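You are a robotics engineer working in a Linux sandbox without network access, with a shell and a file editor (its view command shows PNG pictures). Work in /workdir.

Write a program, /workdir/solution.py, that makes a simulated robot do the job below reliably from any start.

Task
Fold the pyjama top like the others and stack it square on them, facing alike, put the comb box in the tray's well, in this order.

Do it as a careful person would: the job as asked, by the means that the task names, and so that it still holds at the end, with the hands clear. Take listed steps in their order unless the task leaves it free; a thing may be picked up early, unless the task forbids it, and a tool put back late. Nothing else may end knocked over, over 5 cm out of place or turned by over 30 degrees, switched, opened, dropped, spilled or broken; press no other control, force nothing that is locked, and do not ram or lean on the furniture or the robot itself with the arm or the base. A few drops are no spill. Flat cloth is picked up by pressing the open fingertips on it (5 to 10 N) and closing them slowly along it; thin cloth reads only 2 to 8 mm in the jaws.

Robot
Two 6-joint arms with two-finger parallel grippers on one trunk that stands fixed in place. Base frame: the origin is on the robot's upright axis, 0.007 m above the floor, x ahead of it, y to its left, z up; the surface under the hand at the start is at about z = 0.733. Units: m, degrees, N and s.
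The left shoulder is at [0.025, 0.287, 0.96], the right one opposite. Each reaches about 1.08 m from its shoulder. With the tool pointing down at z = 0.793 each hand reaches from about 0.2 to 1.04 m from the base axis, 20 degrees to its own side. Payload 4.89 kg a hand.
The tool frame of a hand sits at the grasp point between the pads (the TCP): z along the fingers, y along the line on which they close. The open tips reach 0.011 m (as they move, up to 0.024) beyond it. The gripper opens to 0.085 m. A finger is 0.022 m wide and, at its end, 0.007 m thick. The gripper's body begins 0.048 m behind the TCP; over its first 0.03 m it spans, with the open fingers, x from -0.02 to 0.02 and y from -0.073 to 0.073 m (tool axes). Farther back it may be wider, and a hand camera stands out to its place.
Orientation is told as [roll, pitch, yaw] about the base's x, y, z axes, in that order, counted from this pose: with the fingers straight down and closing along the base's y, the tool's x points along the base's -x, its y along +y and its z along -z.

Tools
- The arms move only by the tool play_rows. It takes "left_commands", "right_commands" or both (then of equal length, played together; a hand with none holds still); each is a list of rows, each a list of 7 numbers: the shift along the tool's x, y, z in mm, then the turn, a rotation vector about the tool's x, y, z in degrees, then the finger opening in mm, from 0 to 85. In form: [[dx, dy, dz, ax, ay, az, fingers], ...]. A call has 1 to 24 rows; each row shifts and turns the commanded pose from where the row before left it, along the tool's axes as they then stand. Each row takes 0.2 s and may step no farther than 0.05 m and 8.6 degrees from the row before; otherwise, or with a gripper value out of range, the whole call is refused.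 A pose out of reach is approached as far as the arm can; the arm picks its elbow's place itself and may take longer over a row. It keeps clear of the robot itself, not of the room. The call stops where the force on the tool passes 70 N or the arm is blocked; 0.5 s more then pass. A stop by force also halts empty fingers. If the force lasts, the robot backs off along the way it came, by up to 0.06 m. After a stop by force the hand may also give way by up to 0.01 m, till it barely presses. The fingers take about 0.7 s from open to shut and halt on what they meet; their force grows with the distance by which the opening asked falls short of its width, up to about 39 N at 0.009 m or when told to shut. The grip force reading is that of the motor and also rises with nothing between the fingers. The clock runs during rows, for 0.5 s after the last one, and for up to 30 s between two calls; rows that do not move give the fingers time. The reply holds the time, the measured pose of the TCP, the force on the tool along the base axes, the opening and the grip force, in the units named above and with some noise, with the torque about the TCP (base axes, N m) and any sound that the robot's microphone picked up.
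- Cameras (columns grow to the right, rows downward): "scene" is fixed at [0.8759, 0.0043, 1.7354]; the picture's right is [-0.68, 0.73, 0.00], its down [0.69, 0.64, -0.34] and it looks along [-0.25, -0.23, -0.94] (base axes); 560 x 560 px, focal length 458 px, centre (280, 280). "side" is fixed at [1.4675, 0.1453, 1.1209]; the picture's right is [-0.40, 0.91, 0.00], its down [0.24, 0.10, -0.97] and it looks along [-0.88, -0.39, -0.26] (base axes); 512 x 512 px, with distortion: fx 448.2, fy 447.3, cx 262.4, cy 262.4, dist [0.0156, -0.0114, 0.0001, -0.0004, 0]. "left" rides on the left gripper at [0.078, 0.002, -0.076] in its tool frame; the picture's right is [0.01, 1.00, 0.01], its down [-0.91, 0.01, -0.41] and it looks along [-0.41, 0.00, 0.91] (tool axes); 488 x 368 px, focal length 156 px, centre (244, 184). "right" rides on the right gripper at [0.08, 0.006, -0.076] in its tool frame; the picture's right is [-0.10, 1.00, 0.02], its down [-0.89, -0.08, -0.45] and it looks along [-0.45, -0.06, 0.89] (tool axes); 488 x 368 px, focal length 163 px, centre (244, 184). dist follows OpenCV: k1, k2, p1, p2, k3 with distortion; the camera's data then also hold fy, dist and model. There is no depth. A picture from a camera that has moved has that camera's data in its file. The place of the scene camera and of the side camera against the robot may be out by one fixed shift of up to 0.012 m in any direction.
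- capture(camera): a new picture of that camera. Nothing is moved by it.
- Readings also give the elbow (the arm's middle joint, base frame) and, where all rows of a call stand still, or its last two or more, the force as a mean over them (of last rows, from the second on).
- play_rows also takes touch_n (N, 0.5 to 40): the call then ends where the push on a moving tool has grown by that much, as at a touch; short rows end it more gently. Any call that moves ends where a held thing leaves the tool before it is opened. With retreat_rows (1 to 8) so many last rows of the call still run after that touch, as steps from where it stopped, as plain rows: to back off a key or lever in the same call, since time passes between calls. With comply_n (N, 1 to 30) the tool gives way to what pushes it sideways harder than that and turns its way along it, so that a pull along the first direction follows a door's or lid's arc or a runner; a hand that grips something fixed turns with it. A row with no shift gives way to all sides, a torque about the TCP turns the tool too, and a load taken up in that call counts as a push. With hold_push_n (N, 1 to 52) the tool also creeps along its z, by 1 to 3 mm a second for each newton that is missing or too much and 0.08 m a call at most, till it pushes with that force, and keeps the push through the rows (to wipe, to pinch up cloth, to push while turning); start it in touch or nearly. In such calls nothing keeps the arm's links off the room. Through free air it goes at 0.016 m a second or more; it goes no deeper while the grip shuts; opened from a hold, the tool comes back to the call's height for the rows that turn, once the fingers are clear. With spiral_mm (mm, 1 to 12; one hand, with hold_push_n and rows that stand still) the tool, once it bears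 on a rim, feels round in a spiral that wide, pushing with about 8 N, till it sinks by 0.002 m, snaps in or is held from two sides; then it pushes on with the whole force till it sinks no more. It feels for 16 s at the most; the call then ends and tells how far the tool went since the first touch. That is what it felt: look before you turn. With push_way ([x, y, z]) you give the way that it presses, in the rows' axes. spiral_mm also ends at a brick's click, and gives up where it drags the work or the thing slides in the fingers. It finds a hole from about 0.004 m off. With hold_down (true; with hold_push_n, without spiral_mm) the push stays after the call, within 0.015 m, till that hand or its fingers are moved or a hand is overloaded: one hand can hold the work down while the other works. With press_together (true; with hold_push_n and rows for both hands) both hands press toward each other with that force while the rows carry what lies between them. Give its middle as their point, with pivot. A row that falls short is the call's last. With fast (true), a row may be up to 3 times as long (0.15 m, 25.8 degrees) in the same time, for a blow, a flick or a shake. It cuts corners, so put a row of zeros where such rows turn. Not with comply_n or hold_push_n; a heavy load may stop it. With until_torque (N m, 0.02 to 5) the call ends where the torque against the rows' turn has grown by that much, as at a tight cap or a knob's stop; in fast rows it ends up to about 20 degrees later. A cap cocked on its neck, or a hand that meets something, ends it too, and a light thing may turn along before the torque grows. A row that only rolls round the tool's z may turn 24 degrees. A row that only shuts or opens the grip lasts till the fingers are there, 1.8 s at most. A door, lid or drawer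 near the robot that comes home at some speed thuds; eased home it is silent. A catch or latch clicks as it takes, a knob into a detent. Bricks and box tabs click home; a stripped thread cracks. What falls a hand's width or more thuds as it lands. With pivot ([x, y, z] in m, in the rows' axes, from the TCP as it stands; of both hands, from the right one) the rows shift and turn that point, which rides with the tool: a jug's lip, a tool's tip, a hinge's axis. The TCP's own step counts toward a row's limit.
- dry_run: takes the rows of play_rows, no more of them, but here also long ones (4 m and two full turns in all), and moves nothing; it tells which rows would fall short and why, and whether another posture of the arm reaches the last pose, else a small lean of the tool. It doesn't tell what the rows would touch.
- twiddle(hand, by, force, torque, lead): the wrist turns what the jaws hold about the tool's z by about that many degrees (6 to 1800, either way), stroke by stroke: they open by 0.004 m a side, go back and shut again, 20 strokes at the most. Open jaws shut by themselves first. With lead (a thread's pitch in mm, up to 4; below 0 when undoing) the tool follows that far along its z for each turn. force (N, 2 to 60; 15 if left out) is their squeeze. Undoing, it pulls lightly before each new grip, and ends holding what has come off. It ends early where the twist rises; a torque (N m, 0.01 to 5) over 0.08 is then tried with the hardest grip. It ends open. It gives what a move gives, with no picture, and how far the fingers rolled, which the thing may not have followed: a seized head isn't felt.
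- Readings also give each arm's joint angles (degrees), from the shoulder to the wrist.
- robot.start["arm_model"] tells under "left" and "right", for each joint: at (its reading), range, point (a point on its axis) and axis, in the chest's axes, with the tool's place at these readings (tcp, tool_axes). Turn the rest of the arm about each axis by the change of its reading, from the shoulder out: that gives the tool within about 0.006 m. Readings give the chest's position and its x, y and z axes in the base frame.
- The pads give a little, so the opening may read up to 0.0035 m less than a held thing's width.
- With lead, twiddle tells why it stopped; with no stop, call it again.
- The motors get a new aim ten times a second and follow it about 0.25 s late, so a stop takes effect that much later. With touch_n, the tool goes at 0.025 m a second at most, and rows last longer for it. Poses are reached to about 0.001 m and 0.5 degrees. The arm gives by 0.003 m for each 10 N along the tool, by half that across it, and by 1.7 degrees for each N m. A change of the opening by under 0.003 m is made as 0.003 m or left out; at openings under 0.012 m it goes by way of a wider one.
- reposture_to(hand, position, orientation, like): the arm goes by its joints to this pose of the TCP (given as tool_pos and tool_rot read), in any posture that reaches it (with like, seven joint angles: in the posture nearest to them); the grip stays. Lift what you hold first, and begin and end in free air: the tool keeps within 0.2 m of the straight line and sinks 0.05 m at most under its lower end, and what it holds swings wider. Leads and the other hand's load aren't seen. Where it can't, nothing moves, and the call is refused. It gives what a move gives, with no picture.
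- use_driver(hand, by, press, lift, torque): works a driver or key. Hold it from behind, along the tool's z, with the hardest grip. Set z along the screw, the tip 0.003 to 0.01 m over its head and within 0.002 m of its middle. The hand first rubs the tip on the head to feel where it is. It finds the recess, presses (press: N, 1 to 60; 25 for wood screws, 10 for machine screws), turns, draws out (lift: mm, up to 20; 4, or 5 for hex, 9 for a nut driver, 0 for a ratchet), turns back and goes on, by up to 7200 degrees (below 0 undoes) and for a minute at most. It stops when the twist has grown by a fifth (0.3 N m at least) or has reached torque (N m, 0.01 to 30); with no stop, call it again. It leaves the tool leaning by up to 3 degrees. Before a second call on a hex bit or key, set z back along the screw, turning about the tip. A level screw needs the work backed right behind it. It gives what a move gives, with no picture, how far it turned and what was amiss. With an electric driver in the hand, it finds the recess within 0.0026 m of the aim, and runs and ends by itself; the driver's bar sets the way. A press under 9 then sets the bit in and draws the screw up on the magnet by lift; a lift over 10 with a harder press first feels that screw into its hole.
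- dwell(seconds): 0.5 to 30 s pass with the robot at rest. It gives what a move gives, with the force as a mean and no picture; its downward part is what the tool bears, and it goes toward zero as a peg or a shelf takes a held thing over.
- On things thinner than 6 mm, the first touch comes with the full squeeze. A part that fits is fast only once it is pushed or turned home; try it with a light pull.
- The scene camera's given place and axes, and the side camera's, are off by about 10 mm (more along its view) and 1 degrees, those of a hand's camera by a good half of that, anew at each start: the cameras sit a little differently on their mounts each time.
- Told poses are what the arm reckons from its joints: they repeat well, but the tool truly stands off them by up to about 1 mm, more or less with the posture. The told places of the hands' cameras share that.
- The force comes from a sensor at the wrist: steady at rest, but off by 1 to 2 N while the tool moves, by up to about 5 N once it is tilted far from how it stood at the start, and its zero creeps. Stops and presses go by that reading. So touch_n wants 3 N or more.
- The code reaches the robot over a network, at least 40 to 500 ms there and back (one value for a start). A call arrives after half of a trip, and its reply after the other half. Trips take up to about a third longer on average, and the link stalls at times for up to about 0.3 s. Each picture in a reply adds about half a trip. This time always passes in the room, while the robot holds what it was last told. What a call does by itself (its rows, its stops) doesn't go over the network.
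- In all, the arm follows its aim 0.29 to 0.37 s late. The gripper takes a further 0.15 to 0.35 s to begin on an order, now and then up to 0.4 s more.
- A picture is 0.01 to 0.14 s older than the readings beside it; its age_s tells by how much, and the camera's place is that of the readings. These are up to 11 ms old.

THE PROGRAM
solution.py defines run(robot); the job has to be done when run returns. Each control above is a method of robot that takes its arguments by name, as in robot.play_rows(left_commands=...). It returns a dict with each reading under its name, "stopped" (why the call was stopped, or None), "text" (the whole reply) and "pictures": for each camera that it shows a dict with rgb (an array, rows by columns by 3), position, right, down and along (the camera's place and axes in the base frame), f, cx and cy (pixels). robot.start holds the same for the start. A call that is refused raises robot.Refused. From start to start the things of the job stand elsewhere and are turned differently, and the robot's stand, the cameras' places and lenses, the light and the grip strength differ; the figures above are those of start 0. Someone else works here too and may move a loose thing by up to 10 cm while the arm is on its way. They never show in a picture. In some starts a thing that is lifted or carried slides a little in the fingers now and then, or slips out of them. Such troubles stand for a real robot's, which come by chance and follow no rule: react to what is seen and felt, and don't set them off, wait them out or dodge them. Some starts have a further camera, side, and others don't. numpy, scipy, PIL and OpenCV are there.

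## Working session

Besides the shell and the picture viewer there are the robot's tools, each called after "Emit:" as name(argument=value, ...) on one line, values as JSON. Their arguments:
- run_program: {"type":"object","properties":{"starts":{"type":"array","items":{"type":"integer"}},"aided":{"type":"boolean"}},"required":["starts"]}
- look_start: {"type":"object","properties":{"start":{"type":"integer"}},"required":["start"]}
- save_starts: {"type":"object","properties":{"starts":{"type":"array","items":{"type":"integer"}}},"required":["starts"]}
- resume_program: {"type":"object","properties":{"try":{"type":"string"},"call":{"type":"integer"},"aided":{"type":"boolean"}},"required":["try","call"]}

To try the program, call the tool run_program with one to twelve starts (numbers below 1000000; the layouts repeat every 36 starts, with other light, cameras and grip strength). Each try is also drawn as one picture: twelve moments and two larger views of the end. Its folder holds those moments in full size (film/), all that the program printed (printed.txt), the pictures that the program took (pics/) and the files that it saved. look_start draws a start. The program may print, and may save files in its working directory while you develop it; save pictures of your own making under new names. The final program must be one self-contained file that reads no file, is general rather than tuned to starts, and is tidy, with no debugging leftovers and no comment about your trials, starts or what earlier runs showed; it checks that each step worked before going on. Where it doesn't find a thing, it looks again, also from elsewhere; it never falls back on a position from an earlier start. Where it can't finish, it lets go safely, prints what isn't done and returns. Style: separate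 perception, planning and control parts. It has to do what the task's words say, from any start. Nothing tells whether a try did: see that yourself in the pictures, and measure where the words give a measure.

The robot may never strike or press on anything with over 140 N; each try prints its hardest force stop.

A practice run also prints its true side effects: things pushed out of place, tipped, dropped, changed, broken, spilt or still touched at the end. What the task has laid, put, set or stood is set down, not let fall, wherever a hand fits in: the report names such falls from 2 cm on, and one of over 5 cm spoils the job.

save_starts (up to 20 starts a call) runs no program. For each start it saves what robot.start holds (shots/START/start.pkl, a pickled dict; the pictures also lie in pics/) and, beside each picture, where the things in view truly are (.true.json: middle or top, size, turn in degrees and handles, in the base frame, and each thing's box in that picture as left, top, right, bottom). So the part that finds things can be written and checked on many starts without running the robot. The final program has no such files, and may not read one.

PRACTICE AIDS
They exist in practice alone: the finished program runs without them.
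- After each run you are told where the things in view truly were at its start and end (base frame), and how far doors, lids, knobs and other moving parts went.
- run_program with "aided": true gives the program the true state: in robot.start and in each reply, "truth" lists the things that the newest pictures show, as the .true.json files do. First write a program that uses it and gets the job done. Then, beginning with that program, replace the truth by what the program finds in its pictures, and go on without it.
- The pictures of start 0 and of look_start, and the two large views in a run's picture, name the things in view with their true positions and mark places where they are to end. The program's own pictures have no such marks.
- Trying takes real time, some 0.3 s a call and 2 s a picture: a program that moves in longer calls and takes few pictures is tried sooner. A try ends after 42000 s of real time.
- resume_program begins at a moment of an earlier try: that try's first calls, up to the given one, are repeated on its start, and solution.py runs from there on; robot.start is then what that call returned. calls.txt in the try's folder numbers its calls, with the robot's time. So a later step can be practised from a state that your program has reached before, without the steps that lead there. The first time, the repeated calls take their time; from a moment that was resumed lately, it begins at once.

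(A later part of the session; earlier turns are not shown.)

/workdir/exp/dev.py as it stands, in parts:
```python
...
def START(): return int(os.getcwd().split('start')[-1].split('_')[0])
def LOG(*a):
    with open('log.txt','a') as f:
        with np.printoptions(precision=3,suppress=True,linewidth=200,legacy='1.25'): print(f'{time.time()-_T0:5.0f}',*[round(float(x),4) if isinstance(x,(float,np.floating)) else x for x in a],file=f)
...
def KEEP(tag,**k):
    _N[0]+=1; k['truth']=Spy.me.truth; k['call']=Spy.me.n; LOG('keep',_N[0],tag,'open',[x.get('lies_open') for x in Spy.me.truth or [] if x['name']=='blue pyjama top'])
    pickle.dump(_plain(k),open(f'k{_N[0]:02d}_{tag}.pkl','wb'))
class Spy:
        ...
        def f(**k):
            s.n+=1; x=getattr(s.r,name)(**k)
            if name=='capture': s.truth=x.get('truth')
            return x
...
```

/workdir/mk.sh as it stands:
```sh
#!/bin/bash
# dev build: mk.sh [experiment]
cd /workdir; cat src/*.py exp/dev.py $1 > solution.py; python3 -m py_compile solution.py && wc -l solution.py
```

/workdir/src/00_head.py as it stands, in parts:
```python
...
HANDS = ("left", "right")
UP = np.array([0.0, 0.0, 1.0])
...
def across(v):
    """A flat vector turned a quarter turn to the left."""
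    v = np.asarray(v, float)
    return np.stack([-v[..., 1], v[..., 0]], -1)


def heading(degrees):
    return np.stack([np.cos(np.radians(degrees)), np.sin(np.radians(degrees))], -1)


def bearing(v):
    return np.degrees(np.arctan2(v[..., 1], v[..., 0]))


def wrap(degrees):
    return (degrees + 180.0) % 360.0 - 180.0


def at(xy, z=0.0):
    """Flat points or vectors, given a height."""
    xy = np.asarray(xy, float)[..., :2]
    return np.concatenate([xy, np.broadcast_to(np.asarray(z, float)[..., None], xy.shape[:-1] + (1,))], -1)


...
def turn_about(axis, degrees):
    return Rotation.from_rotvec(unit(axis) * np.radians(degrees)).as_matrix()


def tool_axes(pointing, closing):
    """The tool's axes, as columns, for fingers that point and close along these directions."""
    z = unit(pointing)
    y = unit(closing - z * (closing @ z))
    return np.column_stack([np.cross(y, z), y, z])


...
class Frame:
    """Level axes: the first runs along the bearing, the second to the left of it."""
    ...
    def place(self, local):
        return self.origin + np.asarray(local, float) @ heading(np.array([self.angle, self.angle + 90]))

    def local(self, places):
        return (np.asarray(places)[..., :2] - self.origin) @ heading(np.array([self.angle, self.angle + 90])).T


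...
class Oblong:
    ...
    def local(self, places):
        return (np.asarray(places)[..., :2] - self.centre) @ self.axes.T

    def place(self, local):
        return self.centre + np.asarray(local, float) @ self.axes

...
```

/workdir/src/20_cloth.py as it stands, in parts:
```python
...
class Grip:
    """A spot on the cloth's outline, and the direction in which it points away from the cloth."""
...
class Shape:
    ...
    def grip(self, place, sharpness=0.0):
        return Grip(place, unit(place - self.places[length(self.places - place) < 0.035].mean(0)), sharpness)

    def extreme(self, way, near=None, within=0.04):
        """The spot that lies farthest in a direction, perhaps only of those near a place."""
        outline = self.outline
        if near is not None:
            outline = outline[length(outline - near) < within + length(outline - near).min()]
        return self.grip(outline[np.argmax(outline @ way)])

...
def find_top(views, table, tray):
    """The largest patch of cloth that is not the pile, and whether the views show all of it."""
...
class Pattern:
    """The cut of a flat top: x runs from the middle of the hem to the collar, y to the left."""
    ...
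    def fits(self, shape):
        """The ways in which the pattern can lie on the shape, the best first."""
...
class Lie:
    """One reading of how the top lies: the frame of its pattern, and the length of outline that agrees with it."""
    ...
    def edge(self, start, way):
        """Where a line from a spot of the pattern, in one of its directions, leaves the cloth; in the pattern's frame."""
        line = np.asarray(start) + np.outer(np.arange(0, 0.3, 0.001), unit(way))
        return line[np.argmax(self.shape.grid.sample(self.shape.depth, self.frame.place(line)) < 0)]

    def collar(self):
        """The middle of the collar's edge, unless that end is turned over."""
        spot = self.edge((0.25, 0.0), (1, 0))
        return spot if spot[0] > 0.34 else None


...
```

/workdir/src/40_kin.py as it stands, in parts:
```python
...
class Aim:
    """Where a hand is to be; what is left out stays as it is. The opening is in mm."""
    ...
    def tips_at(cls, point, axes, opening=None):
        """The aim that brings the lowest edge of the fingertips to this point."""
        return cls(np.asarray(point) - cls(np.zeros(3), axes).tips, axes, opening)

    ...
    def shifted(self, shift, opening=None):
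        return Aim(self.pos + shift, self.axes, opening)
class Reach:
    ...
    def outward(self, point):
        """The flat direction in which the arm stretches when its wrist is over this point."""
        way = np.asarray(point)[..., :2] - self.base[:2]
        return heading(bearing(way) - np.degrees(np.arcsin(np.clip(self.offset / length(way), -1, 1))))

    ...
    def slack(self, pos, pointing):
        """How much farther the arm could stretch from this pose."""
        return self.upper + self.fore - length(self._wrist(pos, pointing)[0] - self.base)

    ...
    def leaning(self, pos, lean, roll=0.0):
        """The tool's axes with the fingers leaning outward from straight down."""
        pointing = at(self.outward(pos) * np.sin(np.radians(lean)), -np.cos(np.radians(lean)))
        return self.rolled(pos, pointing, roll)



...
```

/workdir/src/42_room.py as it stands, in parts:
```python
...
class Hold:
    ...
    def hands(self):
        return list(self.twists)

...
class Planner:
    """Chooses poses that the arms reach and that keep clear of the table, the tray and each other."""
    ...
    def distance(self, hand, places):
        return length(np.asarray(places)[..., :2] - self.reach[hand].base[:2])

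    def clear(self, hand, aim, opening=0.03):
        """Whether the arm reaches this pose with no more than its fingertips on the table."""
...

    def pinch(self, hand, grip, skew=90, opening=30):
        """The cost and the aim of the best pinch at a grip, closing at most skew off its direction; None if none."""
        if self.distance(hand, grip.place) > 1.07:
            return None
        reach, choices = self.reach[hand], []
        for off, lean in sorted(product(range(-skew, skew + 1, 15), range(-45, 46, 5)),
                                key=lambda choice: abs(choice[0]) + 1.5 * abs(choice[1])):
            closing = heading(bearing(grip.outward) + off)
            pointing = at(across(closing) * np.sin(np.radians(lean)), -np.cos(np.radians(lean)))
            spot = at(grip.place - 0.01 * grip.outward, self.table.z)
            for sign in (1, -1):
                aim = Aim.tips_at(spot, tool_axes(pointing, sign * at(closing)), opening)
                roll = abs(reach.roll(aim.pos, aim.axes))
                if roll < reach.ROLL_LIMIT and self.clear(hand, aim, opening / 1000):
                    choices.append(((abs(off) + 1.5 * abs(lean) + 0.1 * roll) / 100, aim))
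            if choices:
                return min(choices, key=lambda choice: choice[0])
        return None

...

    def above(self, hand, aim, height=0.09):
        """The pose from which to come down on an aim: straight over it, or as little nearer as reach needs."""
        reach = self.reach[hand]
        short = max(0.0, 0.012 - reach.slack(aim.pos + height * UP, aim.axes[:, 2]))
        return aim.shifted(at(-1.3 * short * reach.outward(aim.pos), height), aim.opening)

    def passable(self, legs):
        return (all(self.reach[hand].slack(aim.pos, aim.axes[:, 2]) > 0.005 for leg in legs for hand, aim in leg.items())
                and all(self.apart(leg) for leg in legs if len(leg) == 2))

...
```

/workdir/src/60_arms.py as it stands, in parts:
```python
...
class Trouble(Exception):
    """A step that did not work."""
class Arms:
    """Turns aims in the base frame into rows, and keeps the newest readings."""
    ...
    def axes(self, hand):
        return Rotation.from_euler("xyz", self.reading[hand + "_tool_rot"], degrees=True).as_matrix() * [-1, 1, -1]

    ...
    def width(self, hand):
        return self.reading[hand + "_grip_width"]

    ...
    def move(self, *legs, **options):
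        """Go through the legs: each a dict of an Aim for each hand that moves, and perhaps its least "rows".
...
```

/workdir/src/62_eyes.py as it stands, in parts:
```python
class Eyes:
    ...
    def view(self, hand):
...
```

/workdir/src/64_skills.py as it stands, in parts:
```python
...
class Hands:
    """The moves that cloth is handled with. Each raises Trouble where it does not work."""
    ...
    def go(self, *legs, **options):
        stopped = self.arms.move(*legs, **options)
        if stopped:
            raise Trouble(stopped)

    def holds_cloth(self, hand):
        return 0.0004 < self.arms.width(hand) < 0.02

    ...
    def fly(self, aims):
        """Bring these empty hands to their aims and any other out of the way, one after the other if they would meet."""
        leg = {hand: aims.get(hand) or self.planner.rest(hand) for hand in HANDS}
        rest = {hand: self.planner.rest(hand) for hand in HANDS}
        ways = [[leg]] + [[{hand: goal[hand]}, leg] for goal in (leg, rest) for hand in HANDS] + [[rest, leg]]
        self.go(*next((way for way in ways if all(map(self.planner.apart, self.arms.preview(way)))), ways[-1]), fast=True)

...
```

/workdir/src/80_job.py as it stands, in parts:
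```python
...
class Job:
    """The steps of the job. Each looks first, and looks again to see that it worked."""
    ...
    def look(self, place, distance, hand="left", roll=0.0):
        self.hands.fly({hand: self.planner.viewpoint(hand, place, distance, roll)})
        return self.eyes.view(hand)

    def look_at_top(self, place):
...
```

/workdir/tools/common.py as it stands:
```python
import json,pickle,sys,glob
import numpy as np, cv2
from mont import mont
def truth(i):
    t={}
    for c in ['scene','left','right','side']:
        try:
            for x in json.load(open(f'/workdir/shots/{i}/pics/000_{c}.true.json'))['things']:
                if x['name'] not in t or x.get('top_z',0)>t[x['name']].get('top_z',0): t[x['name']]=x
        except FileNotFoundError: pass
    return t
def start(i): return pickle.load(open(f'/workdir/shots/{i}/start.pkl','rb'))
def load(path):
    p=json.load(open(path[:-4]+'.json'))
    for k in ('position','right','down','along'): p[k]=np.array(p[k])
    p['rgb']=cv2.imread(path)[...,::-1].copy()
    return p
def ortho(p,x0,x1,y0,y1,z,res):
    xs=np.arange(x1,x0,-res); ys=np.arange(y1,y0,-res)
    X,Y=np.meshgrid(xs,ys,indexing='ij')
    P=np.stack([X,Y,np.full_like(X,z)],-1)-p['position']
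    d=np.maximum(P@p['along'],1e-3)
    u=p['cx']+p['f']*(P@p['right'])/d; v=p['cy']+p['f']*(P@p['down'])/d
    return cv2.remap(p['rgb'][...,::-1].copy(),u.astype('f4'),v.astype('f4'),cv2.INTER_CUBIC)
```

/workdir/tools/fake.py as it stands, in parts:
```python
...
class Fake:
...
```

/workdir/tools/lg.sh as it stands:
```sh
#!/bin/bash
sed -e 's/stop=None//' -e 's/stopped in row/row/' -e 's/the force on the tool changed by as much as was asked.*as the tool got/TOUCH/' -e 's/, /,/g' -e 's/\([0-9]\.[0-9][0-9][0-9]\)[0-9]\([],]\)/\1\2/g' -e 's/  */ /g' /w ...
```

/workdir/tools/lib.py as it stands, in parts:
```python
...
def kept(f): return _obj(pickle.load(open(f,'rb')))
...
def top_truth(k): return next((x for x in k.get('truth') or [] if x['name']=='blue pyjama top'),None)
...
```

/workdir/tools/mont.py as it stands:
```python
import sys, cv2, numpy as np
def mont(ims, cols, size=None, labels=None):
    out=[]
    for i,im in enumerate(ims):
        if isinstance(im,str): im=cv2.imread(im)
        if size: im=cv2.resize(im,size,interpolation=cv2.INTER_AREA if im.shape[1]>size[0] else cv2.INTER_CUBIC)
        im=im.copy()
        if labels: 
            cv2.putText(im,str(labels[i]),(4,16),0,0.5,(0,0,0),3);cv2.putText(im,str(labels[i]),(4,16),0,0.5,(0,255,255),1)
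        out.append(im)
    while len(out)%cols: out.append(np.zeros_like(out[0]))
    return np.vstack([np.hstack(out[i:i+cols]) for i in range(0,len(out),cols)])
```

View /workdir/view/a.png

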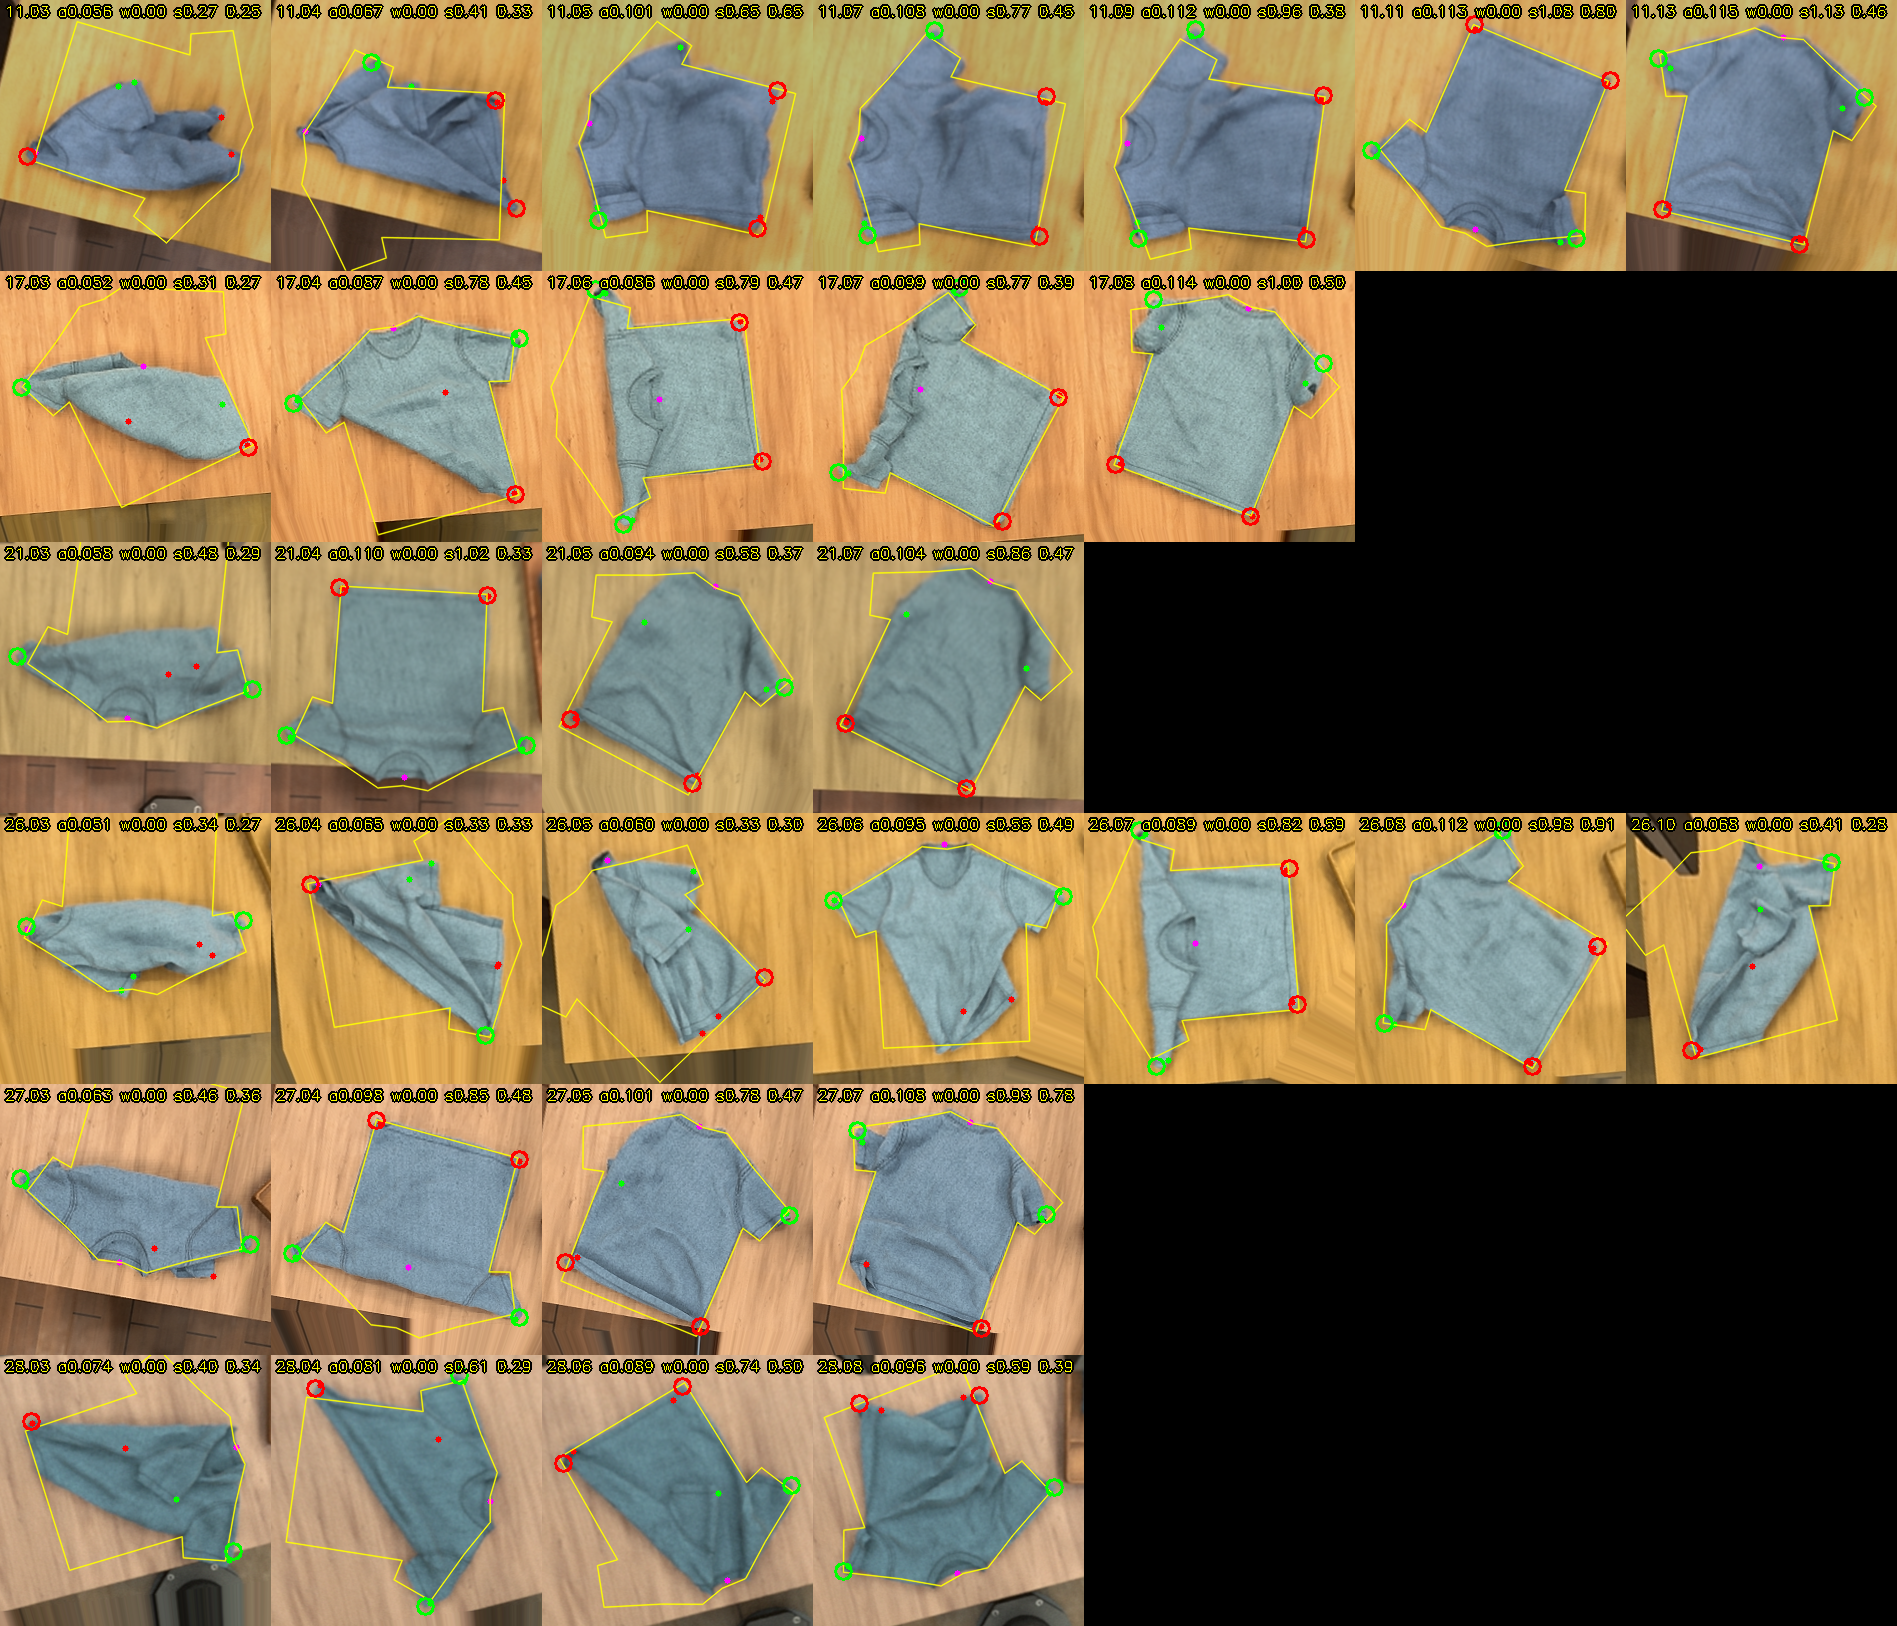

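```bash
cd /workdir
python3 - <<'E'
import re
p='/workdir/src/20_cloth.py'; s=open(p).read()
s=s.replace('''    def collar(self):
''','''    def centred(self):
        """This lie, with its axis through the middles of the waist and the neck, and its origin on the hem."""
        horns = [self.shape.extreme(heading(self.frame.angle + 15 * side), self.frame.place(Pattern.NECK * (1, side)), 0.025)
                 for side in (1, -1)]
        waist = self.frame.place(np.mean([self.edge((x, 0.0), (0, side)) for x in (0.06, 0.1) for side in (1, -1)], axis=0))
        lie = replace(self, frame=Frame(waist, bearing((horns[0].place + horns[1].place) / 2 - waist)))
        return replace(lie, frame=Frame(lie.frame.place(lie.edge((0.0, 0.0), (-1, 0))), lie.frame.angle))

    def collar(self):
''')
open(p,'w').write(s)
E
cat > src/46_fold.py <<'E'


# =====================================================================================
# Planning: folds, and the way onto the pile
# =====================================================================================

@dataclass
class Stroke:
    """One hand pinches the cloth, carries it through some aims, and lets it go."""
    hand: str
    pinch: Aim
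    aims: list


class Folder:
    """Plans the strokes that fold the top and that take it to the pile."""

    BITE = 0.025   # how far from the cloth's edge the fingertips hold it
    LOOP = 0.007   # the cloth that the round of a fold takes up
    LEAN = 40

    def __init__(self, planner):
        self.planner, self.z = planner, planner.table.z

    def _poised(self, hand, tips, toward, lean, closing):
        """The aim with the fingers leaning toward a flat direction, and as little outward as reach needs."""
        reach = self.planner.reach[hand]
        pointing = at(toward * np.sin(np.radians(lean)), -np.cos(np.radians(lean)))
        for tilt in range(0, 80, 3):
            aim = Aim.tips_at(tips, tool_axes(turn_about(-at(across(reach.outward(tips))), tilt) @ pointing, at(closing)))
            if reach.slack(aim.pos, aim.axes[:, 2]) > 0.015:
                break
        return aim

    def _best(self, grip, path, **options):
        """The cheapest stroke of either hand. A path gives the aims for a hand and the bearing on which it closes."""
        choices = []
        for hand in HANDS:
            reach = self.planner.reach[hand]
            for cost, pinch in self.planner.pinch_choices(hand, grip, **options):
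                aims = path(hand, bearing(pinch.axes[:, 1]))
                rolls = np.array([reach.roll(aim.pos, aim.axes) for aim in [pinch] + aims])
                if (np.abs(rolls).max() < reach.ROLL_LIMIT and np.abs(np.diff(rolls)).max() < 120
                        and all(self.planner.clear(hand, aim, 0.0) for aim in aims)):
                    choices.append((cost + self.planner.distance(hand, aims[-1].pos), Stroke(hand, pinch, aims)))
        return min(choices, key=lambda choice: choice[0], default=(0, None))[1]

    def fold(self, place, crease, height, drag=0.0):
        """Turn the edge at this place over a crease, whose first axis points to that edge, and lay it at this height.

        With drag, the cloth is first drawn that far along.
        """
        out, aside = crease.local(place) - (self.BITE, 0.0)
        way, part = heading(crease.angle), np.linspace(0, 1, 5 + int(out / 0.02))[1:]
        spots = np.column_stack([drag + out * np.cos(np.pi * part) + self.LOOP * part, np.full(len(part), aside),
                                 min(0.8 * out, self.ARC) * np.sin(np.pi * part) + height * part, part])
        if drag:
            spots = np.vstack([(out, aside, 0.015, 0.0), (out + drag, aside, 0.025, 0.0), spots])

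        def path(hand, closing):
            skew = wrap(2 * (closing - crease.angle)) / 2
            return [self._poised(hand, at(crease.place((x, y)), self.z + z), way, self.LEAN * np.clip(2 * part - 0.8, 0, 1),
                                 heading(closing - 2 * skew * part)) for x, y, z, part in spots]

        return self._best(Grip(place, way), path, skew=45)

    ARC = 0.09

    def transfer(self, edge, depth, face_up, pile):
        """Hang a folded top by the middle of its folded edge, and lay it on the pile with its front up.

        The edge is a frame whose first axis points into the top.
        """
        goal = Frame(pile.place((-depth / 2, 0.0)), pile.angle)
        held = 0.022
        hang = depth - held

        def path(hand, closing):
            turn = wrap(goal.angle - edge.angle + (0 if face_up else 180))
            middle = bearing(self.planner.reach[hand].outward(edge.origin)) + 90
            if abs(turn) > 90 and turn * wrap(closing - middle) > 0:
                turn -= 360 * np.sign(turn)
            high = pile.z + hang + 0.05
            up = [(edge, x, z, 0, 0) for x, z in ((0.02, self.z + 0.04), (0.06, self.z + 0.12), (0.1, high))]
            over = [(Frame(edge.place((0.1, 0)) * (1 - part) + goal.place((0.1, 0)) * part, goal.angle), 0, high, 20 * part, turn * part)
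                    for part in (0.25, 0.5, 0.75, 1.0)]
            down = [(goal, x, pile.z + z, lean, turn) for x, z, lean in
                    ((depth + 0.01, hang + 0.03, 30), (depth, hang, 35), (0.7 * depth, 0.75 * hang, 40),
                     (0.35 * depth, 0.42 * hang, 45), (held, 0.016, 50))]
            return [self._poised(hand, at(frame.place((x, 0.0)), z), heading(goal.angle), lean, heading(closing + turned))
                    for frame, x, z, lean, turned in up + over + down]

        return self._best(Grip(edge.origin, -heading(edge.angle)), path, skew=0, opening=55)
E
python3 - <<'E'
p='/workdir/src/42_room.py'; s=open(p).read()
a=s.index('    def pinch(self, hand, grip'); b=s.index('    def above(')
s=s[:a]+'''    def pinch_choices(self, hand, grip, skew=90, opening=30):
        """The costs and aims of the best pinch at a grip, either way round; it closes at most skew off the grip's direction."""
        reach, choices = self.reach[hand], []
        stances = sorted(product(range(-skew, skew + 1, 15), range(-45, 46, 5)), key=lambda s: abs(s[0]) + 1.5 * abs(s[1]))
        for off, lean in stances if self.distance(hand, grip.place) < 1.07 else ():
            closing = heading(bearing(grip.outward) + off)
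            pointing = at(across(closing) * np.sin(np.radians(lean)), -np.cos(np.radians(lean)))
            spot = at(grip.place - 0.01 * grip.outward, self.table.z)
            for sign in (1, -1):
                aim = Aim.tips_at(spot, tool_axes(pointing, sign * at(closing)), opening)
                roll = abs(reach.roll(aim.pos, aim.axes))
                if roll < reach.ROLL_LIMIT and self.clear(hand, aim, opening / 1000):
                    choices.append(((abs(off) + 1.5 * abs(lean) + 0.1 * roll) / 100, aim))
            if choices:
                break
        return sorted(choices, key=lambda choice: choice[0])

    def pinches(self, grips):
        """The aims with which the hands pinch their grips at once; empty if they cannot."""
        choices = {hand: self.pinch_choices(hand, grip) for hand, grip in grips.items()}
        for choice in product(*choices.values()):
            aims = {hand: aim for hand, (_, aim) in zip(choices, choice)}
            if self.passable([aims, {hand: self.above(hand, aim) for hand, aim in aims.items()}]):
                return aims
        return {}

'''+s[b:]
open(p,'w').write(s)
p='/workdir/src/64_skills.py'; s=open(p).read()
s+='''
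    def stroke(self, stroke):
        """Pinch, carry, and slide the opened fingers back off the cloth."""
        hand, end = stroke.hand, stroke.aims[-1]
        self.pinch({hand: stroke.pinch})
        self.go(*[{hand: aim} for aim in stroke.aims[:-1]], {hand: end, "rows": 2})
        if not self.holds_cloth(hand):
            raise Trouble("the cloth slipped out")
        PEEK(self)
        opening = 1000 * self.arms.width(hand) + 18
        self.go(*[{hand: end.shifted(up * UP - back * end.axes[:, 2], opening), "rows": rows}
                  for back, up, rows in ((0.004, 0.003, 3), (0.01, 0.004, 2), (0.05, 0.006, 2))],
                {hand: self.planner.above(hand, end.shifted(-0.05 * end.axes[:, 2]), 0.06)})
'''
open(p,'w').write(s)
E
cat >> exp/dev.py <<'E'
def _obj(x):
    if isinstance(x,tuple):
        o=object.__new__(globals()[x[0]]); o.__dict__.update(x[1] if x[0]=='View' else _obj(x[1]))
        if x[0]=='View': o.rgb=o.rgb.astype('f4')
        return o
    if isinstance(x,list): return [_obj(y) for y in x]
    if isinstance(x,dict): return {k:_obj(v) for k,v in x.items()}
    return x
def RESUME(robot,run):
    job=Job(Spy(robot)); S=_obj(pickle.load(open(f'/workdir/runs/{run}_start{START()}/k01_survey.pkl','rb')))
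    job.table=job.eyes.table=S['table']; job.eyes.errors=S['errors']
    job.planner=Planner(job.arms.reach,job.table,S['tray'],S['box']); job.hands=Hands(job.arms,job.planner)
    return job
def PEEK(hands): pass
E
cat > exp/e12.py <<'E'

def SNAP(job,place,d=.3):
    v=job.look(place,d); KEEP('look',views=[v]); LOG([x for x in Spy.me.truth if x['name']=='blue pyjama top'])
    return find_top([v],job.table,job.planner.tray)[0]
def SIDE(job,place,hand='left',z=0):
    r=job.arms.reach[hand]; p=at(place-.16*r.outward(place),job.table.z+.05+z)
    job.hands.fly({hand:Aim(p+.1*UP,r.leaning(p,50,165),85)}); job.arms.move({hand:Aim(p)},fast=True); job.eyes.view(hand)
    job.arms.move({hand:Aim(p+.1*UP)},fast=True)
def run(robot):
    job=RESUME(robot,'013'); F=Folder(job.planner); pile=job.planner.tray.pile
    hand=min(HANDS,key=lambda h:job.planner.distance(h,pile.centre))
    KEEP('pile',views=[job.look(pile.centre,.25,hand)])
    lie=job.pattern.fits(job.look_at_top(np.array([.8,.2])))[0].centred(); f=lie.frame; LOG(f,lie.collar())
    for side in (1,-1):
        crease=Frame(f.place((0,side*.08)),f.angle+90*side)
        job.hands.stroke(F.fold(f.place(lie.edge((.05,0),(0,side))),crease,.012))
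        s=SNAP(job,f.place((.19,0)))
        job.hands.stroke(F.fold(s.extreme(heading(f.angle+105*side),f.place((.26,side*.2)),.02).place,crease,.016))
        s=SNAP(job,f.place((.19,0))); lie=replace(lie,shape=s)
    hem,neck=lie.edge((.1,0),(-1,0)),lie.edge((.25,0),(1,0))
    up=job.planner.distance('left',f.place(neck))<job.planner.distance('left',f.place(hem))
    near,far=(neck,hem) if up else (hem,neck)
    crease=Frame(f.place((hem+neck)/2),f.angle+(0 if up else 180))
    drag=np.clip(job.planner.distance('left',f.place(far))-.8,0,.15); LOG('drag',drag,hem,neck)
    job.hands.stroke(F.fold(f.place(near),crease,.024,drag))
    s=SNAP(job,crease.place((drag-.09,0)))
    SIDE(job,s.centre)
    lie=Lie(s,Frame(s.centre,crease.angle+180),1)
    a,b=lie.edge((0,0),(-1,0)),lie.edge((0,0),(1,0)); LOG(a,b)
    job.hands.stroke(F.transfer(Frame(lie.frame.place(a),lie.frame.angle),b[0]-a[0],up,pile))
    KEEP('pile',views=[job.look(pile.centre,.25,hand)]); LOG(Spy.me.truth)
    SIDE(job,pile.centre,hand,.03)
E
./mk.sh exp/e12.py; grep -n keep runs/013_start21/log.txt; python3 -c "
import pickle
for s,k in((21,'04'),(5,'08'),(17,'08')): print(pickle.load(open(f'/workdir/runs/013_start{s}/k{k}_look.pkl','rb'))['call'])"
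cat > tools/f2.py <<'E'
from fake import *
lib.PEEK=lambda h:None
PAT=Pattern()
for st,k in((21,'04'),(11,'11'),(5,'08'),(17,'08'),(0,'07'),(9,'08'),(11,'13'),(21,'07'),(27,'07'),(6,'11'),(2,'08')):
    d=f'/workdir/runs/013_start{st}'
    S=kept(d+'/k01_survey.pkl'); tab,tray=S['table'],S['tray']
    R=Fake(); arms=Arms(R); P=Planner(arms.reach,tab,tray); H=Hands(arms,P); F=Folder(P); t=time.time()
    s,_=find_top(kept(d+f'/k{k}_look.pkl')['views'],tab,tray); l0=PAT.fits(s)[0]; lie=l0.centred(); f=lie.frame
    print(st,l0.frame.local(f.origin),round(f.angle-l0.frame.angle,1),lie.collar(),'true neck',f.local(top_truth(kept(d+f'/k{k}_look.pkl'))['neck']))
    def do(n,x):
        if x is None: print('   ',n,'NONE',end=''); return
        H.stroke(x); print('   ',n,x.hand[0],x.aims[-1].axes[:,2].round(1),end='')
    for side in (1,-1):
        crease=Frame(f.place((0,side*.08)),f.angle+90*side)
        do('hem',F.fold(f.place(lie.edge((.05,0),(0,side))),crease,.012))
        do('slv',F.fold(s.extreme(heading(f.angle+105*side),f.place((.26,side*.2)),.02).place,crease,.016))
    hem,neck=lie.edge((.1,0),(-1,0)),lie.edge((.25,0),(1,0))
    up=P.distance('left',f.place(neck))<P.distance('left',f.place(hem))
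    near,far=(neck,hem) if up else (hem,neck)
    crease=Frame(f.place((hem+neck)/2),f.angle+(0 if up else 180))
    drag=np.clip(P.distance('left',f.place(far))-.8,0,.15)
    do('half',F.fold(f.place(near),crease,.024,drag))
    do('move',F.transfer(Frame(crease.place((drag,0)),crease.angle+180),.18,up,tray.pile))
    print('\n   ',R.rows,round(time.time()-t,1),R.bad[:2])
E
cd tools; python3 f2.py
```

```text
1486 solution.py
8:   18 keep 1 survey open [0.25]
10:   25 keep 2 look open [0.25]
23:  246 keep 3 look open [0.47]
39:  531 keep 4 look open [0.94]
57:  770 keep 5 look open [0.75]
59:  773 keep 6 neck open [0.75]
76: 1088 keep 7 look open [0.84]
78: 1090 keep 8 neck open [0.84]
41
71
85
21 [-0.002  0.005] -0.7 None true neck [0.36  0.001]
    hem l [-0.  -0.6 -0.8]    slv l [-0.  -0.6 -0.8]    hem l [ 0.   0.6 -0.8]    slv l [ 0.   0.6 -0.8]    half l [-0.5  0.  -0.9]    move r [ 0.8  0.1 -0.6]
    212 1.0 [('reach', 'left', array([0.822, 0.187, 0.82 ])), ('reach', 'left', array([0.831, 0.187, 0.839]))]
11 [-0.002 -0.003] 2.7 [0.368 0.   ] true neck [0.364 0.001]
    hem r [ 0.2 -0.5 -0.8]    slv l [-0.2 -0.6 -0.8]    hem r [ 0.2  0.6 -0.8]    slv l [ 0.2  0.6 -0.8]    half r [-0.4  0.3 -0.9]    move r [ 0.7 -0.2 -0.6]
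    220 1.0 []
5 [-0.002 -0.002] 1.2 [0.377 0.   ] true neck [0.374 0.004]
    hem l [ 0.2  0.6 -0.8]    slv l [ 0.3  0.6 -0.8]    hem l [-0.2 -0.6 -0.8]    slv r [ 0.5 -0.4 -0.8]    half l [-0.2  0.  -1. ]    move r [ 0.7 -0.2 -0.6]
    224 0.6 []
17 [-0.006  0.   ] 0.5 [0.378 0.   ] true neck [ 0.376 -0.001]
    hem l [ 0.2  0.6 -0.8]    slv l [ 0.2  0.6 -0.8]    hem l [-0.2 -0.6 -0.8]    slv l [-0.1 -0.6 -0.8]    half l [-0.3  0.2 -0.9]    move r [ 0.8  0.1 -0.6]
    223 0.7 [('reach', 'left', array([0.88 , 0.243, 0.829]))]
0 [0.    0.007] -1.0 [0.372 0.   ] true neck [ 0.37  -0.004]
    hem l [ 0.2  0.6 -0.8]    slv l [ 0.2  0.6 -0.8]    hem l [-0.2 -0.6 -0.8]    slv l [-0.2 -0.6 -0.8]    half l [-0.3  0.1 -1. ]    move r [ 0.8 -0.1 -0.6]
    218 0.6 []
9 [ 0.    -0.001] 1.3 [0.375 0.   ] true neck [ 0.371 -0.005]
    hem l [ 0.1  0.6 -0.8]    slv l [ 0.1  0.6 -0.8]    hem l [-0.1 -0.6 -0.8]    slv l [-0.1 -0.6 -0.8]    half l [-0.3  0.1 -0.9]    move r [ 0.7 -0.2 -0.6]
    220 0.6 [('reach', 'left', array([0.869, 0.222, 0.83 ]))]
11 [-0.005  0.008] -2.9 [0.383 0.   ] true neck [0.382 0.001]
    hem l [ 0.2  0.6 -0.8]    slv l [ 0.4  0.5 -0.7]    hem l [-0.2 -0.6 -0.8]    slv l [-0.2 -0.6 -0.8]    half l [-0.2  0.1 -1. ]    move r [ 0.7 -0.2 -0.6]
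    225 0.6 []
21 [-0.001 -0.005] 1.7 [0.378 0.   ] true neck [ 0.376 -0.001]
    hem l [ 0.3  0.6 -0.8]    slv l [ 0.3  0.6 -0.8]    hem l [-0.3 -0.6 -0.8]    slv l [-0.3 -0.6 -0.8]    half l [-0.3  0.3 -0.9]    move r [ 0.8  0.1 -0.6]
    218 0.6 [('reach', 'left', array([0.907, 0.298, 0.822])), ('reach', 'left', array([0.878, 0.258, 0.843]))]
27 [ 0.    -0.002] 1.3 [0.378 0.   ] true neck [ 0.375 -0.002]
    hem l [ 0.2  0.6 -0.8]    slv l [ 0.2  0.6 -0.8]    hem l [-0.2 -0.6 -0.8]    slv l [-0.1 -0.6 -0.8]    half l [-0.2  0.2 -1. ]    move r [ 0.5 -0.6 -0.6]
    232 0.7 []
6 [-0.002  0.002] -0.6 [0.378 0.   ] true neck [ 0.376 -0.   ]
    hem l [ 0.3  0.6 -0.8]    slv l [ 0.3  0.6 -0.8]    hem l [-0.3 -0.6 -0.8]    slv l [-0.1 -0.6 -0.8]    half l [-0.3  0.3 -0.9]    move r [ 0.8  0.2 -0.6]
    223 0.7 [('reach', 'left', array([0.885, 0.253, 0.832]))]
2 [-0.001 -0.013] 8.3 [0.354 0.   ] true neck [ 0.351 -0.003]
    hem l [ 0.2  0.6 -0.8]    slv l [ 0.4  0.6 -0.7]    hem l [-0.2 -0.6 -0.8]    slv l [-0.1 -0.6 -0.8]    half l [-0.3  0.2 -0.9]    move r [ 0.6 -0.5 -0.6]
    231 0.8 [('reach', 'left', array([0.9  , 0.302, 0.831]))]
```

```bash
cd /workdir; python3 - <<'E'
p='/workdir/src/64_skills.py'; s=open(p).read()
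a=s.index('        self.go(*[{hand: end.shifted(up')
s=s[:a]+'''        self.go(*[{hand: self.planner.above(hand, end.shifted(-back * end.axes[:, 2], opening), up), "rows": rows}
                  for back, up, rows in ((0.004, 0.003, 3), (0.01, 0.004, 2), (0.04, 0.008, 2), (0.04, 0.07, 1))])
'''
open(p,'w').write(s)
E
./mk.sh exp/e12.py; sed -n 38,44p runs/013_start21/calls.txt | cut -c1-150
```

```text
1485 solution.py
38 70.0 s play_rows
39 70.1 s capture
40 71.3 s play_rows
41 71.4 s capture
42 74.8 s play_rows
43 76.4 s play_rows
44 79.0 s play_rows
```

Emit:
resume_program(try="013_start21", call=41, aided=true)

```text
start 21: the program ran to its end; ended at 190 s after 55 calls; force stops 0; side effects: none; picture: runs/014_start21/film.png
truly, at the start (base frame, m): blue pyjama top middle [0.838, 0.066, 0.765], its own corners (two of the hem, then the upper outer ends) [[0.878, 0.123, 0.745], [0.831, 0.089, 0.759], [0.763, 0.145, 0.747], [0.825, -0.026, 0.745]], the middle of its top edge [0.723, 0.011, 0.752], 25% lying open; comb box middle [0.898, -0.448, 0.753], turned -113.0 degrees; tray's well top [0.742, -0.162, 0.749], turned -84.0 degrees; bamboo tray middle [0.878, -0.148, 0.754], turned -84.0 degrees
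truly, at the end (base frame, m): blue pyjama top middle [0.901, -0.102, 0.797], its own corners (two of the hem, then the upper outer ends) [[0.9, 0.024, 0.755], [0.832, 0.001, 0.758], [0.91, -0.06, 0.808], [0.935, -0.151, 0.797]], the middle of its top edge [0.854, -0.165, 0.805], 33% lying open; comb box middle [0.898, -0.448, 0.753], turned -113.0 degrees; tray's well top [0.742, -0.162, 0.749], turned -84.0 degrees; bamboo tray middle [0.878, -0.148, 0.754], turned -84.0 degrees; folded pyjama top middle [0.912, -0.143, 0.777]; folded pyjama top middle [0.915, -0.145, 0.758]
```

```bash
cd /workdir/tools; cat > pp.py <<'E'
# pp.py run [cols] [first]: all pictures of a run, middle part
from lib import *
fs=sorted(glob.glob(f'/workdir/runs/{sys.argv[1]}/pics/*.png'))[int(sys.argv[3]) if len(sys.argv)>3 else 0:]
c=int(sys.argv[2]) if len(sys.argv)>2 else 4
ims=[cv2.resize(cv2.imread(f)[14:334,84:404],(1880//c,)*2,interpolation=cv2.INTER_CUBIC) for f in fs]
cv2.imwrite('../view/a.png',mont(ims,c,None,[f[-13:] for f in fs]))
E
python3 pp.py 014_start21 4; ./lg.sh 014_start21 | cut -c1-330 | sed -e 's/ r:.*//' | grep -v keep
```

```text
 302 #1 t=73.6 l:[0.608,0.419,1.023][-0.1,-9.6,14.3] F[0.3,0.9,0.5] w0.0851 g0.0
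 304 #3 t=76.3 l:[0.801,0.199,1.117][0.2,-0.1,-6.5] F[0.5,0.1,-0.3] w0.0851 g0.1
 305 Frame(origin=array([0.95 ,0.181]),angle=176.8927042242076) None
 307 #5 t=79.3 l:[0.881,0.053,0.857][-0.1,-0.1,-3.0] F[-0.1,0.4,0.3] w0.0299 g0.1
 310 #6 t=80.9 l:[0.893,0.051,0.768][0.0,0.1,-3.6] F[0.8,0.0,2.9] w0.0299 g0.1
 329 #7 t=83.5 l:[0.893,0.052,0.768][0.3,0.0,-3.5] F[-0.1,1.9,7.2] w0.0024 g33.8
 346 #8 t=85.9 l:[0.897,0.148,0.770][-40.3,0.0,-3.1] F[0.9,0.6,-0.6] w0.0024 g34.2
 359 #9 t=88.5 l:[0.899,0.174,0.873][-40.2,0.1,-3.1] F[1.3,0.9,-1.4] w0.0209 g0.1
 360 #10 t=90.4 l:[0.825,0.181,0.96][0.3,9.8,-7.4] F[0.2,-0.5,-0.2] w0.0851 g0.1
 360 [{'name': 'blue pyjama top','centre': [0.755,0.196,0.749],'corners': [[0.668,0.42,0.753],[0.575,0.151,0.731],[0.692,-0.016,0.745],[0.955,0.312,0.753]],'top_z': 0.774,'own_corners': [[0.93,0.138,0.763],[0.955,0.312,0.753],[0.668,0.42,0.753],[0.679,-0.011,0.755]],'lies_open': 0.84,'neck': [0.589,0.201,0.736]}]
 361 #12 t=92.0 l:[0.693,-0.008,0.857][0.2,0.4,-3.2] F[0.5,0.4,0.2] w0.0304 g0.0
 366 #13 t=93.6 l:[0.694,-0.009,0.768][-0.3,-0.1,-3.2] F[-0.6,0.6,5.0] w0.0304 g0.5
 389 #14 t=96.4 l:[0.695,-0.008,0.769][-0.1,-0.3,-3.2] F[0.7,1.7,7.2] w0.0024 g33.6
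 414 #15 t=100.0 l:[0.706,0.229,0.774][-39.9,0.0,-3.0] F[1.0,1.1,-0.8] w0.0024 g33.7
 424 #16 t=102.5 l:[0.708,0.256,0.878][-40.0,0.3,-2.9] F[1.3,1.0,-1.4] w0.02 g0.0
 426 #17 t=104.8 l:[0.824,0.183,0.959][-0.2,9.7,-8.0] F[0.4,-0.1,-0.1] w0.0851 g0.2
 426 [{'name': 'blue pyjama top','centre': [0.755,0.211,0.749],'corners': [[0.668,0.42,0.753],[0.589,0.127,0.741],[0.937,0.089,0.753],[0.955,0.312,0.753]],'top_z': 0.77,'own_corners': [[0.928,0.139,0.761],[0.955,0.312,0.753],[0.668,0.42,0.753],[0.694,0.223,0.764]],'lies_open': 0.75,'neck': [0.592,0.201,0.731]}]
 427 #19 t=106.4 l:[0.907,0.313,0.856][-0.1,0.3,-3.0] F[0.7,-0.3,-0.2] w0.0304 g0.1
 431 #20 t=107.9 l:[0.907,0.311,0.768][0.0,0.1,-3.1] F[0.1,0.4,2.3] w0.0304 g0.4
 449 #21 t=110.9 l:[0.907,0.310,0.769][-0.3,-0.2,-3.2] F[0.6,-1.4,6.5] w0.0024 g32.6
 465 #22 t=113.3 l:[0.902,0.221,0.770][40.2,0.2,-2.8] F[-1.1,-1.1,3.3] w0.0024 g33.3
 475 #23 t=115.9 l:[0.886,0.196,0.873][40.2,-0.2,-3.2] F[-1.1,0.0,1.7] w0.0205 g0.1
 475 #24 t=117.1 l:[0.825,0.182,0.959][0.3,9.8,-7.8] F[0.1,0.0,-0.1] w0.0851 g0.0
 476 [{'name': 'blue pyjama top','centre': [0.759,0.207,0.75],'corners': [[0.954,0.269,0.752],[0.695,0.398,0.752],[0.589,0.126,0.741],[0.945,0.095,0.754]],'top_z': 0.774,'own_corners': [[0.935,0.144,0.761],[0.936,0.234,0.774],[0.704,0.406,0.752],[0.692,0.224,0.759]],'lies_open': 0.66,'neck': [0.591,0.202,0.731]}]
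 478 #26 t=119.8 l:[0.712,0.399,0.856][-0.3,0.3,-3.0] F[0.3,0.5,0.0] w0.0304 g0.0
 482 #27 t=121.4 l:[0.713,0.401,0.769][0.0,-0.2,-3.0] F[-0.2,0.6,2.8] w0.0304 g0.1
 503 #28 t=124.6 l:[0.714,0.401,0.769][-0.1,-0.4,-3.0] F[0.2,-0.7,7.2] w0.0024 g33.9
 533 #29 t=129.1 l:[0.697,0.153,0.775][39.9,0.5,-3.2] F[-1.6,-0.5,2.2] w0.002 g33.9
 543 #30 t=131.7 l:[0.698,0.126,0.878][40.1,-0.1,-3.2] F[-1.6,-0.4,1.6] w0.0205 g0.2
 545 #31 t=133.8 l:[0.824,0.183,0.959][0.1,9.9,-7.5] F[0.6,-0.2,0.1] w0.0851 g0.0
 545 [{'name': 'blue pyjama top','centre': [0.758,0.192,0.75],'corners': [[0.954,0.267,0.753],[0.591,0.275,0.746],[0.587,0.127,0.742],[0.945,0.095,0.754]],'top_z': 0.769,'own_corners': [[0.935,0.144,0.761],[0.936,0.22,0.761],[0.69,0.162,0.761],[0.693,0.225,0.756]],'lies_open': 0.56,'neck': [0.589,0.2,0.729]}]
 545 drag 0.1295 [-0.008 0. ] [0.25 0. ]
 547 #33 t=136.8 l:[0.710,0.193,0.857][-0.1,0.0,-93.1] F[1.2,0.6,-0.1] w0.0297 g0.0
 554 #34 t=138.3 l:[0.710,0.193,0.771][0.0,0.1,-93.1] F[-1.5,1.7,11.9] w0.0304 g1.6
 639 #35 t=145.9 l:[0.711,0.193,0.773][0.2,-0.2,-93.1] F[-0.5,0.9,7.2] w0.0084 g7.1
 675 #36 t=150.1 l:[0.807,0.188,0.785][-28.0,-0.6,-93.3] F[0.0,-0.2,0.4] w0.0077 g4.4
 686 #37 t=152.7 l:[0.786,0.192,0.894][-28.2,-0.9,-93.0] F[0.8,-0.4,-0.3] w0.0255 g0.0
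 687 #38 t=155.0 l:[0.835,0.184,0.963][-0.2,5.1,-7.4] F[0.3,-0.4,0.1] w0.0851 g0.1
 688 [{'name': 'blue pyjama top','centre': [0.75,0.192,0.763],'corners': [[0.709,0.293,0.76],[0.63,0.18,0.758],[0.83,0.101,0.756],[0.84,0.271,0.753]],'top_z': 0.815,'own_corners': [[0.818,0.151,0.76],[0.821,0.223,0.759],[0.782,0.158,0.786],[0.782,0.216,0.767]],'lies_open': 0.27,'neck': [0.636,0.204,0.749]}]
 689 #40 t=157.6 l:[0.588,0.214,0.893][-17.1,47.9,149.7] F[0.3,1.3,1.4] w0.0851 g0.1
 690 #41 t=158.6 l:[0.589,0.214,0.794][-17.2,47.8,149.5] F[-0.1,1.6,1.9] w0.0851 g0.1
 691 #43 t=159.8 l:[0.588,0.213,0.892][-17.2,47.8,149.6] F[-0.6,1.4,1.0] w0.0851 g0.1
 691 [-0.114 0. ] [0.093 0. ]
 693 #44 t=163.1 l:[0.610,0.418,1.024][0.0,-10.2,14.3] F[0.0,0.2,0.8] w0.0851 g0.1
 699 #45 t=164.6 l:[0.610,0.418,1.024][0.0,-10.2,14.3] F[0.2,0.4,0.7] w0.0851 g0.1
 762 #46 t=172.2 l:[0.610,0.418,1.024][0.0,-10.2,14.3] F[0.1,0.8,0.7] w0.0851 g0.0
 815 #47 t=178.8 l:[0.610,0.419,1.024][0.0,-10.2,14.3] F[0.5,1.0,0.5] w0.0851 g0.1
 831 #48 t=180.5 l:[0.610,0.418,1.023][-0.1,-10.2,14.3] F[0.3,0.8,0.7] w0.0851 g0.1
 844 #49 t=183.1 l:[0.610,0.418,1.023][-0.1,-10.2,14.3] F[0.6,0.7,0.5] w0.0851 g0.0
 845 #50 t=184.7 l:[0.610,0.420,1.023][0.4,-9.7,14.2] F[0.1,1.1,0.7] w0.0851 g0.0
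 846 [{'name': 'blue pyjama top','centre': [0.901,-0.102,0.797],'corners': [[0.943,0.056,0.753],[0.78,-0.004,0.752],[0.828,-0.182,0.806],[0.937,-0.199,0.809]],'top_z': 0.846,'own_corners': [[0.9,0.024,0.755],[0.832,0.001,0.758],[0.91,-0.06,0.808],[0.935,-0.151,0.797]],'lies_open': 0.33,'neck': [0.854,-0.165,0.805]},{'name': 'com
 848 #52 t=188.0 l:[0.609,0.421,1.023][0.1,-10.0,13.9] F[-0.1,0.4,0.8] w0.0851 g0.0
 848 #53 t=189.0 l:[0.609,0.420,1.023][0.1,-10.0,13.9] F[0.8,0.8,0.5] w0.0851 g0.2
 849 #55 t=190.2 l:[0.608,0.420,1.023][0.1,-9.9,13.9] F[0.0,0.6,0.8] w0.0851 g0.1
```

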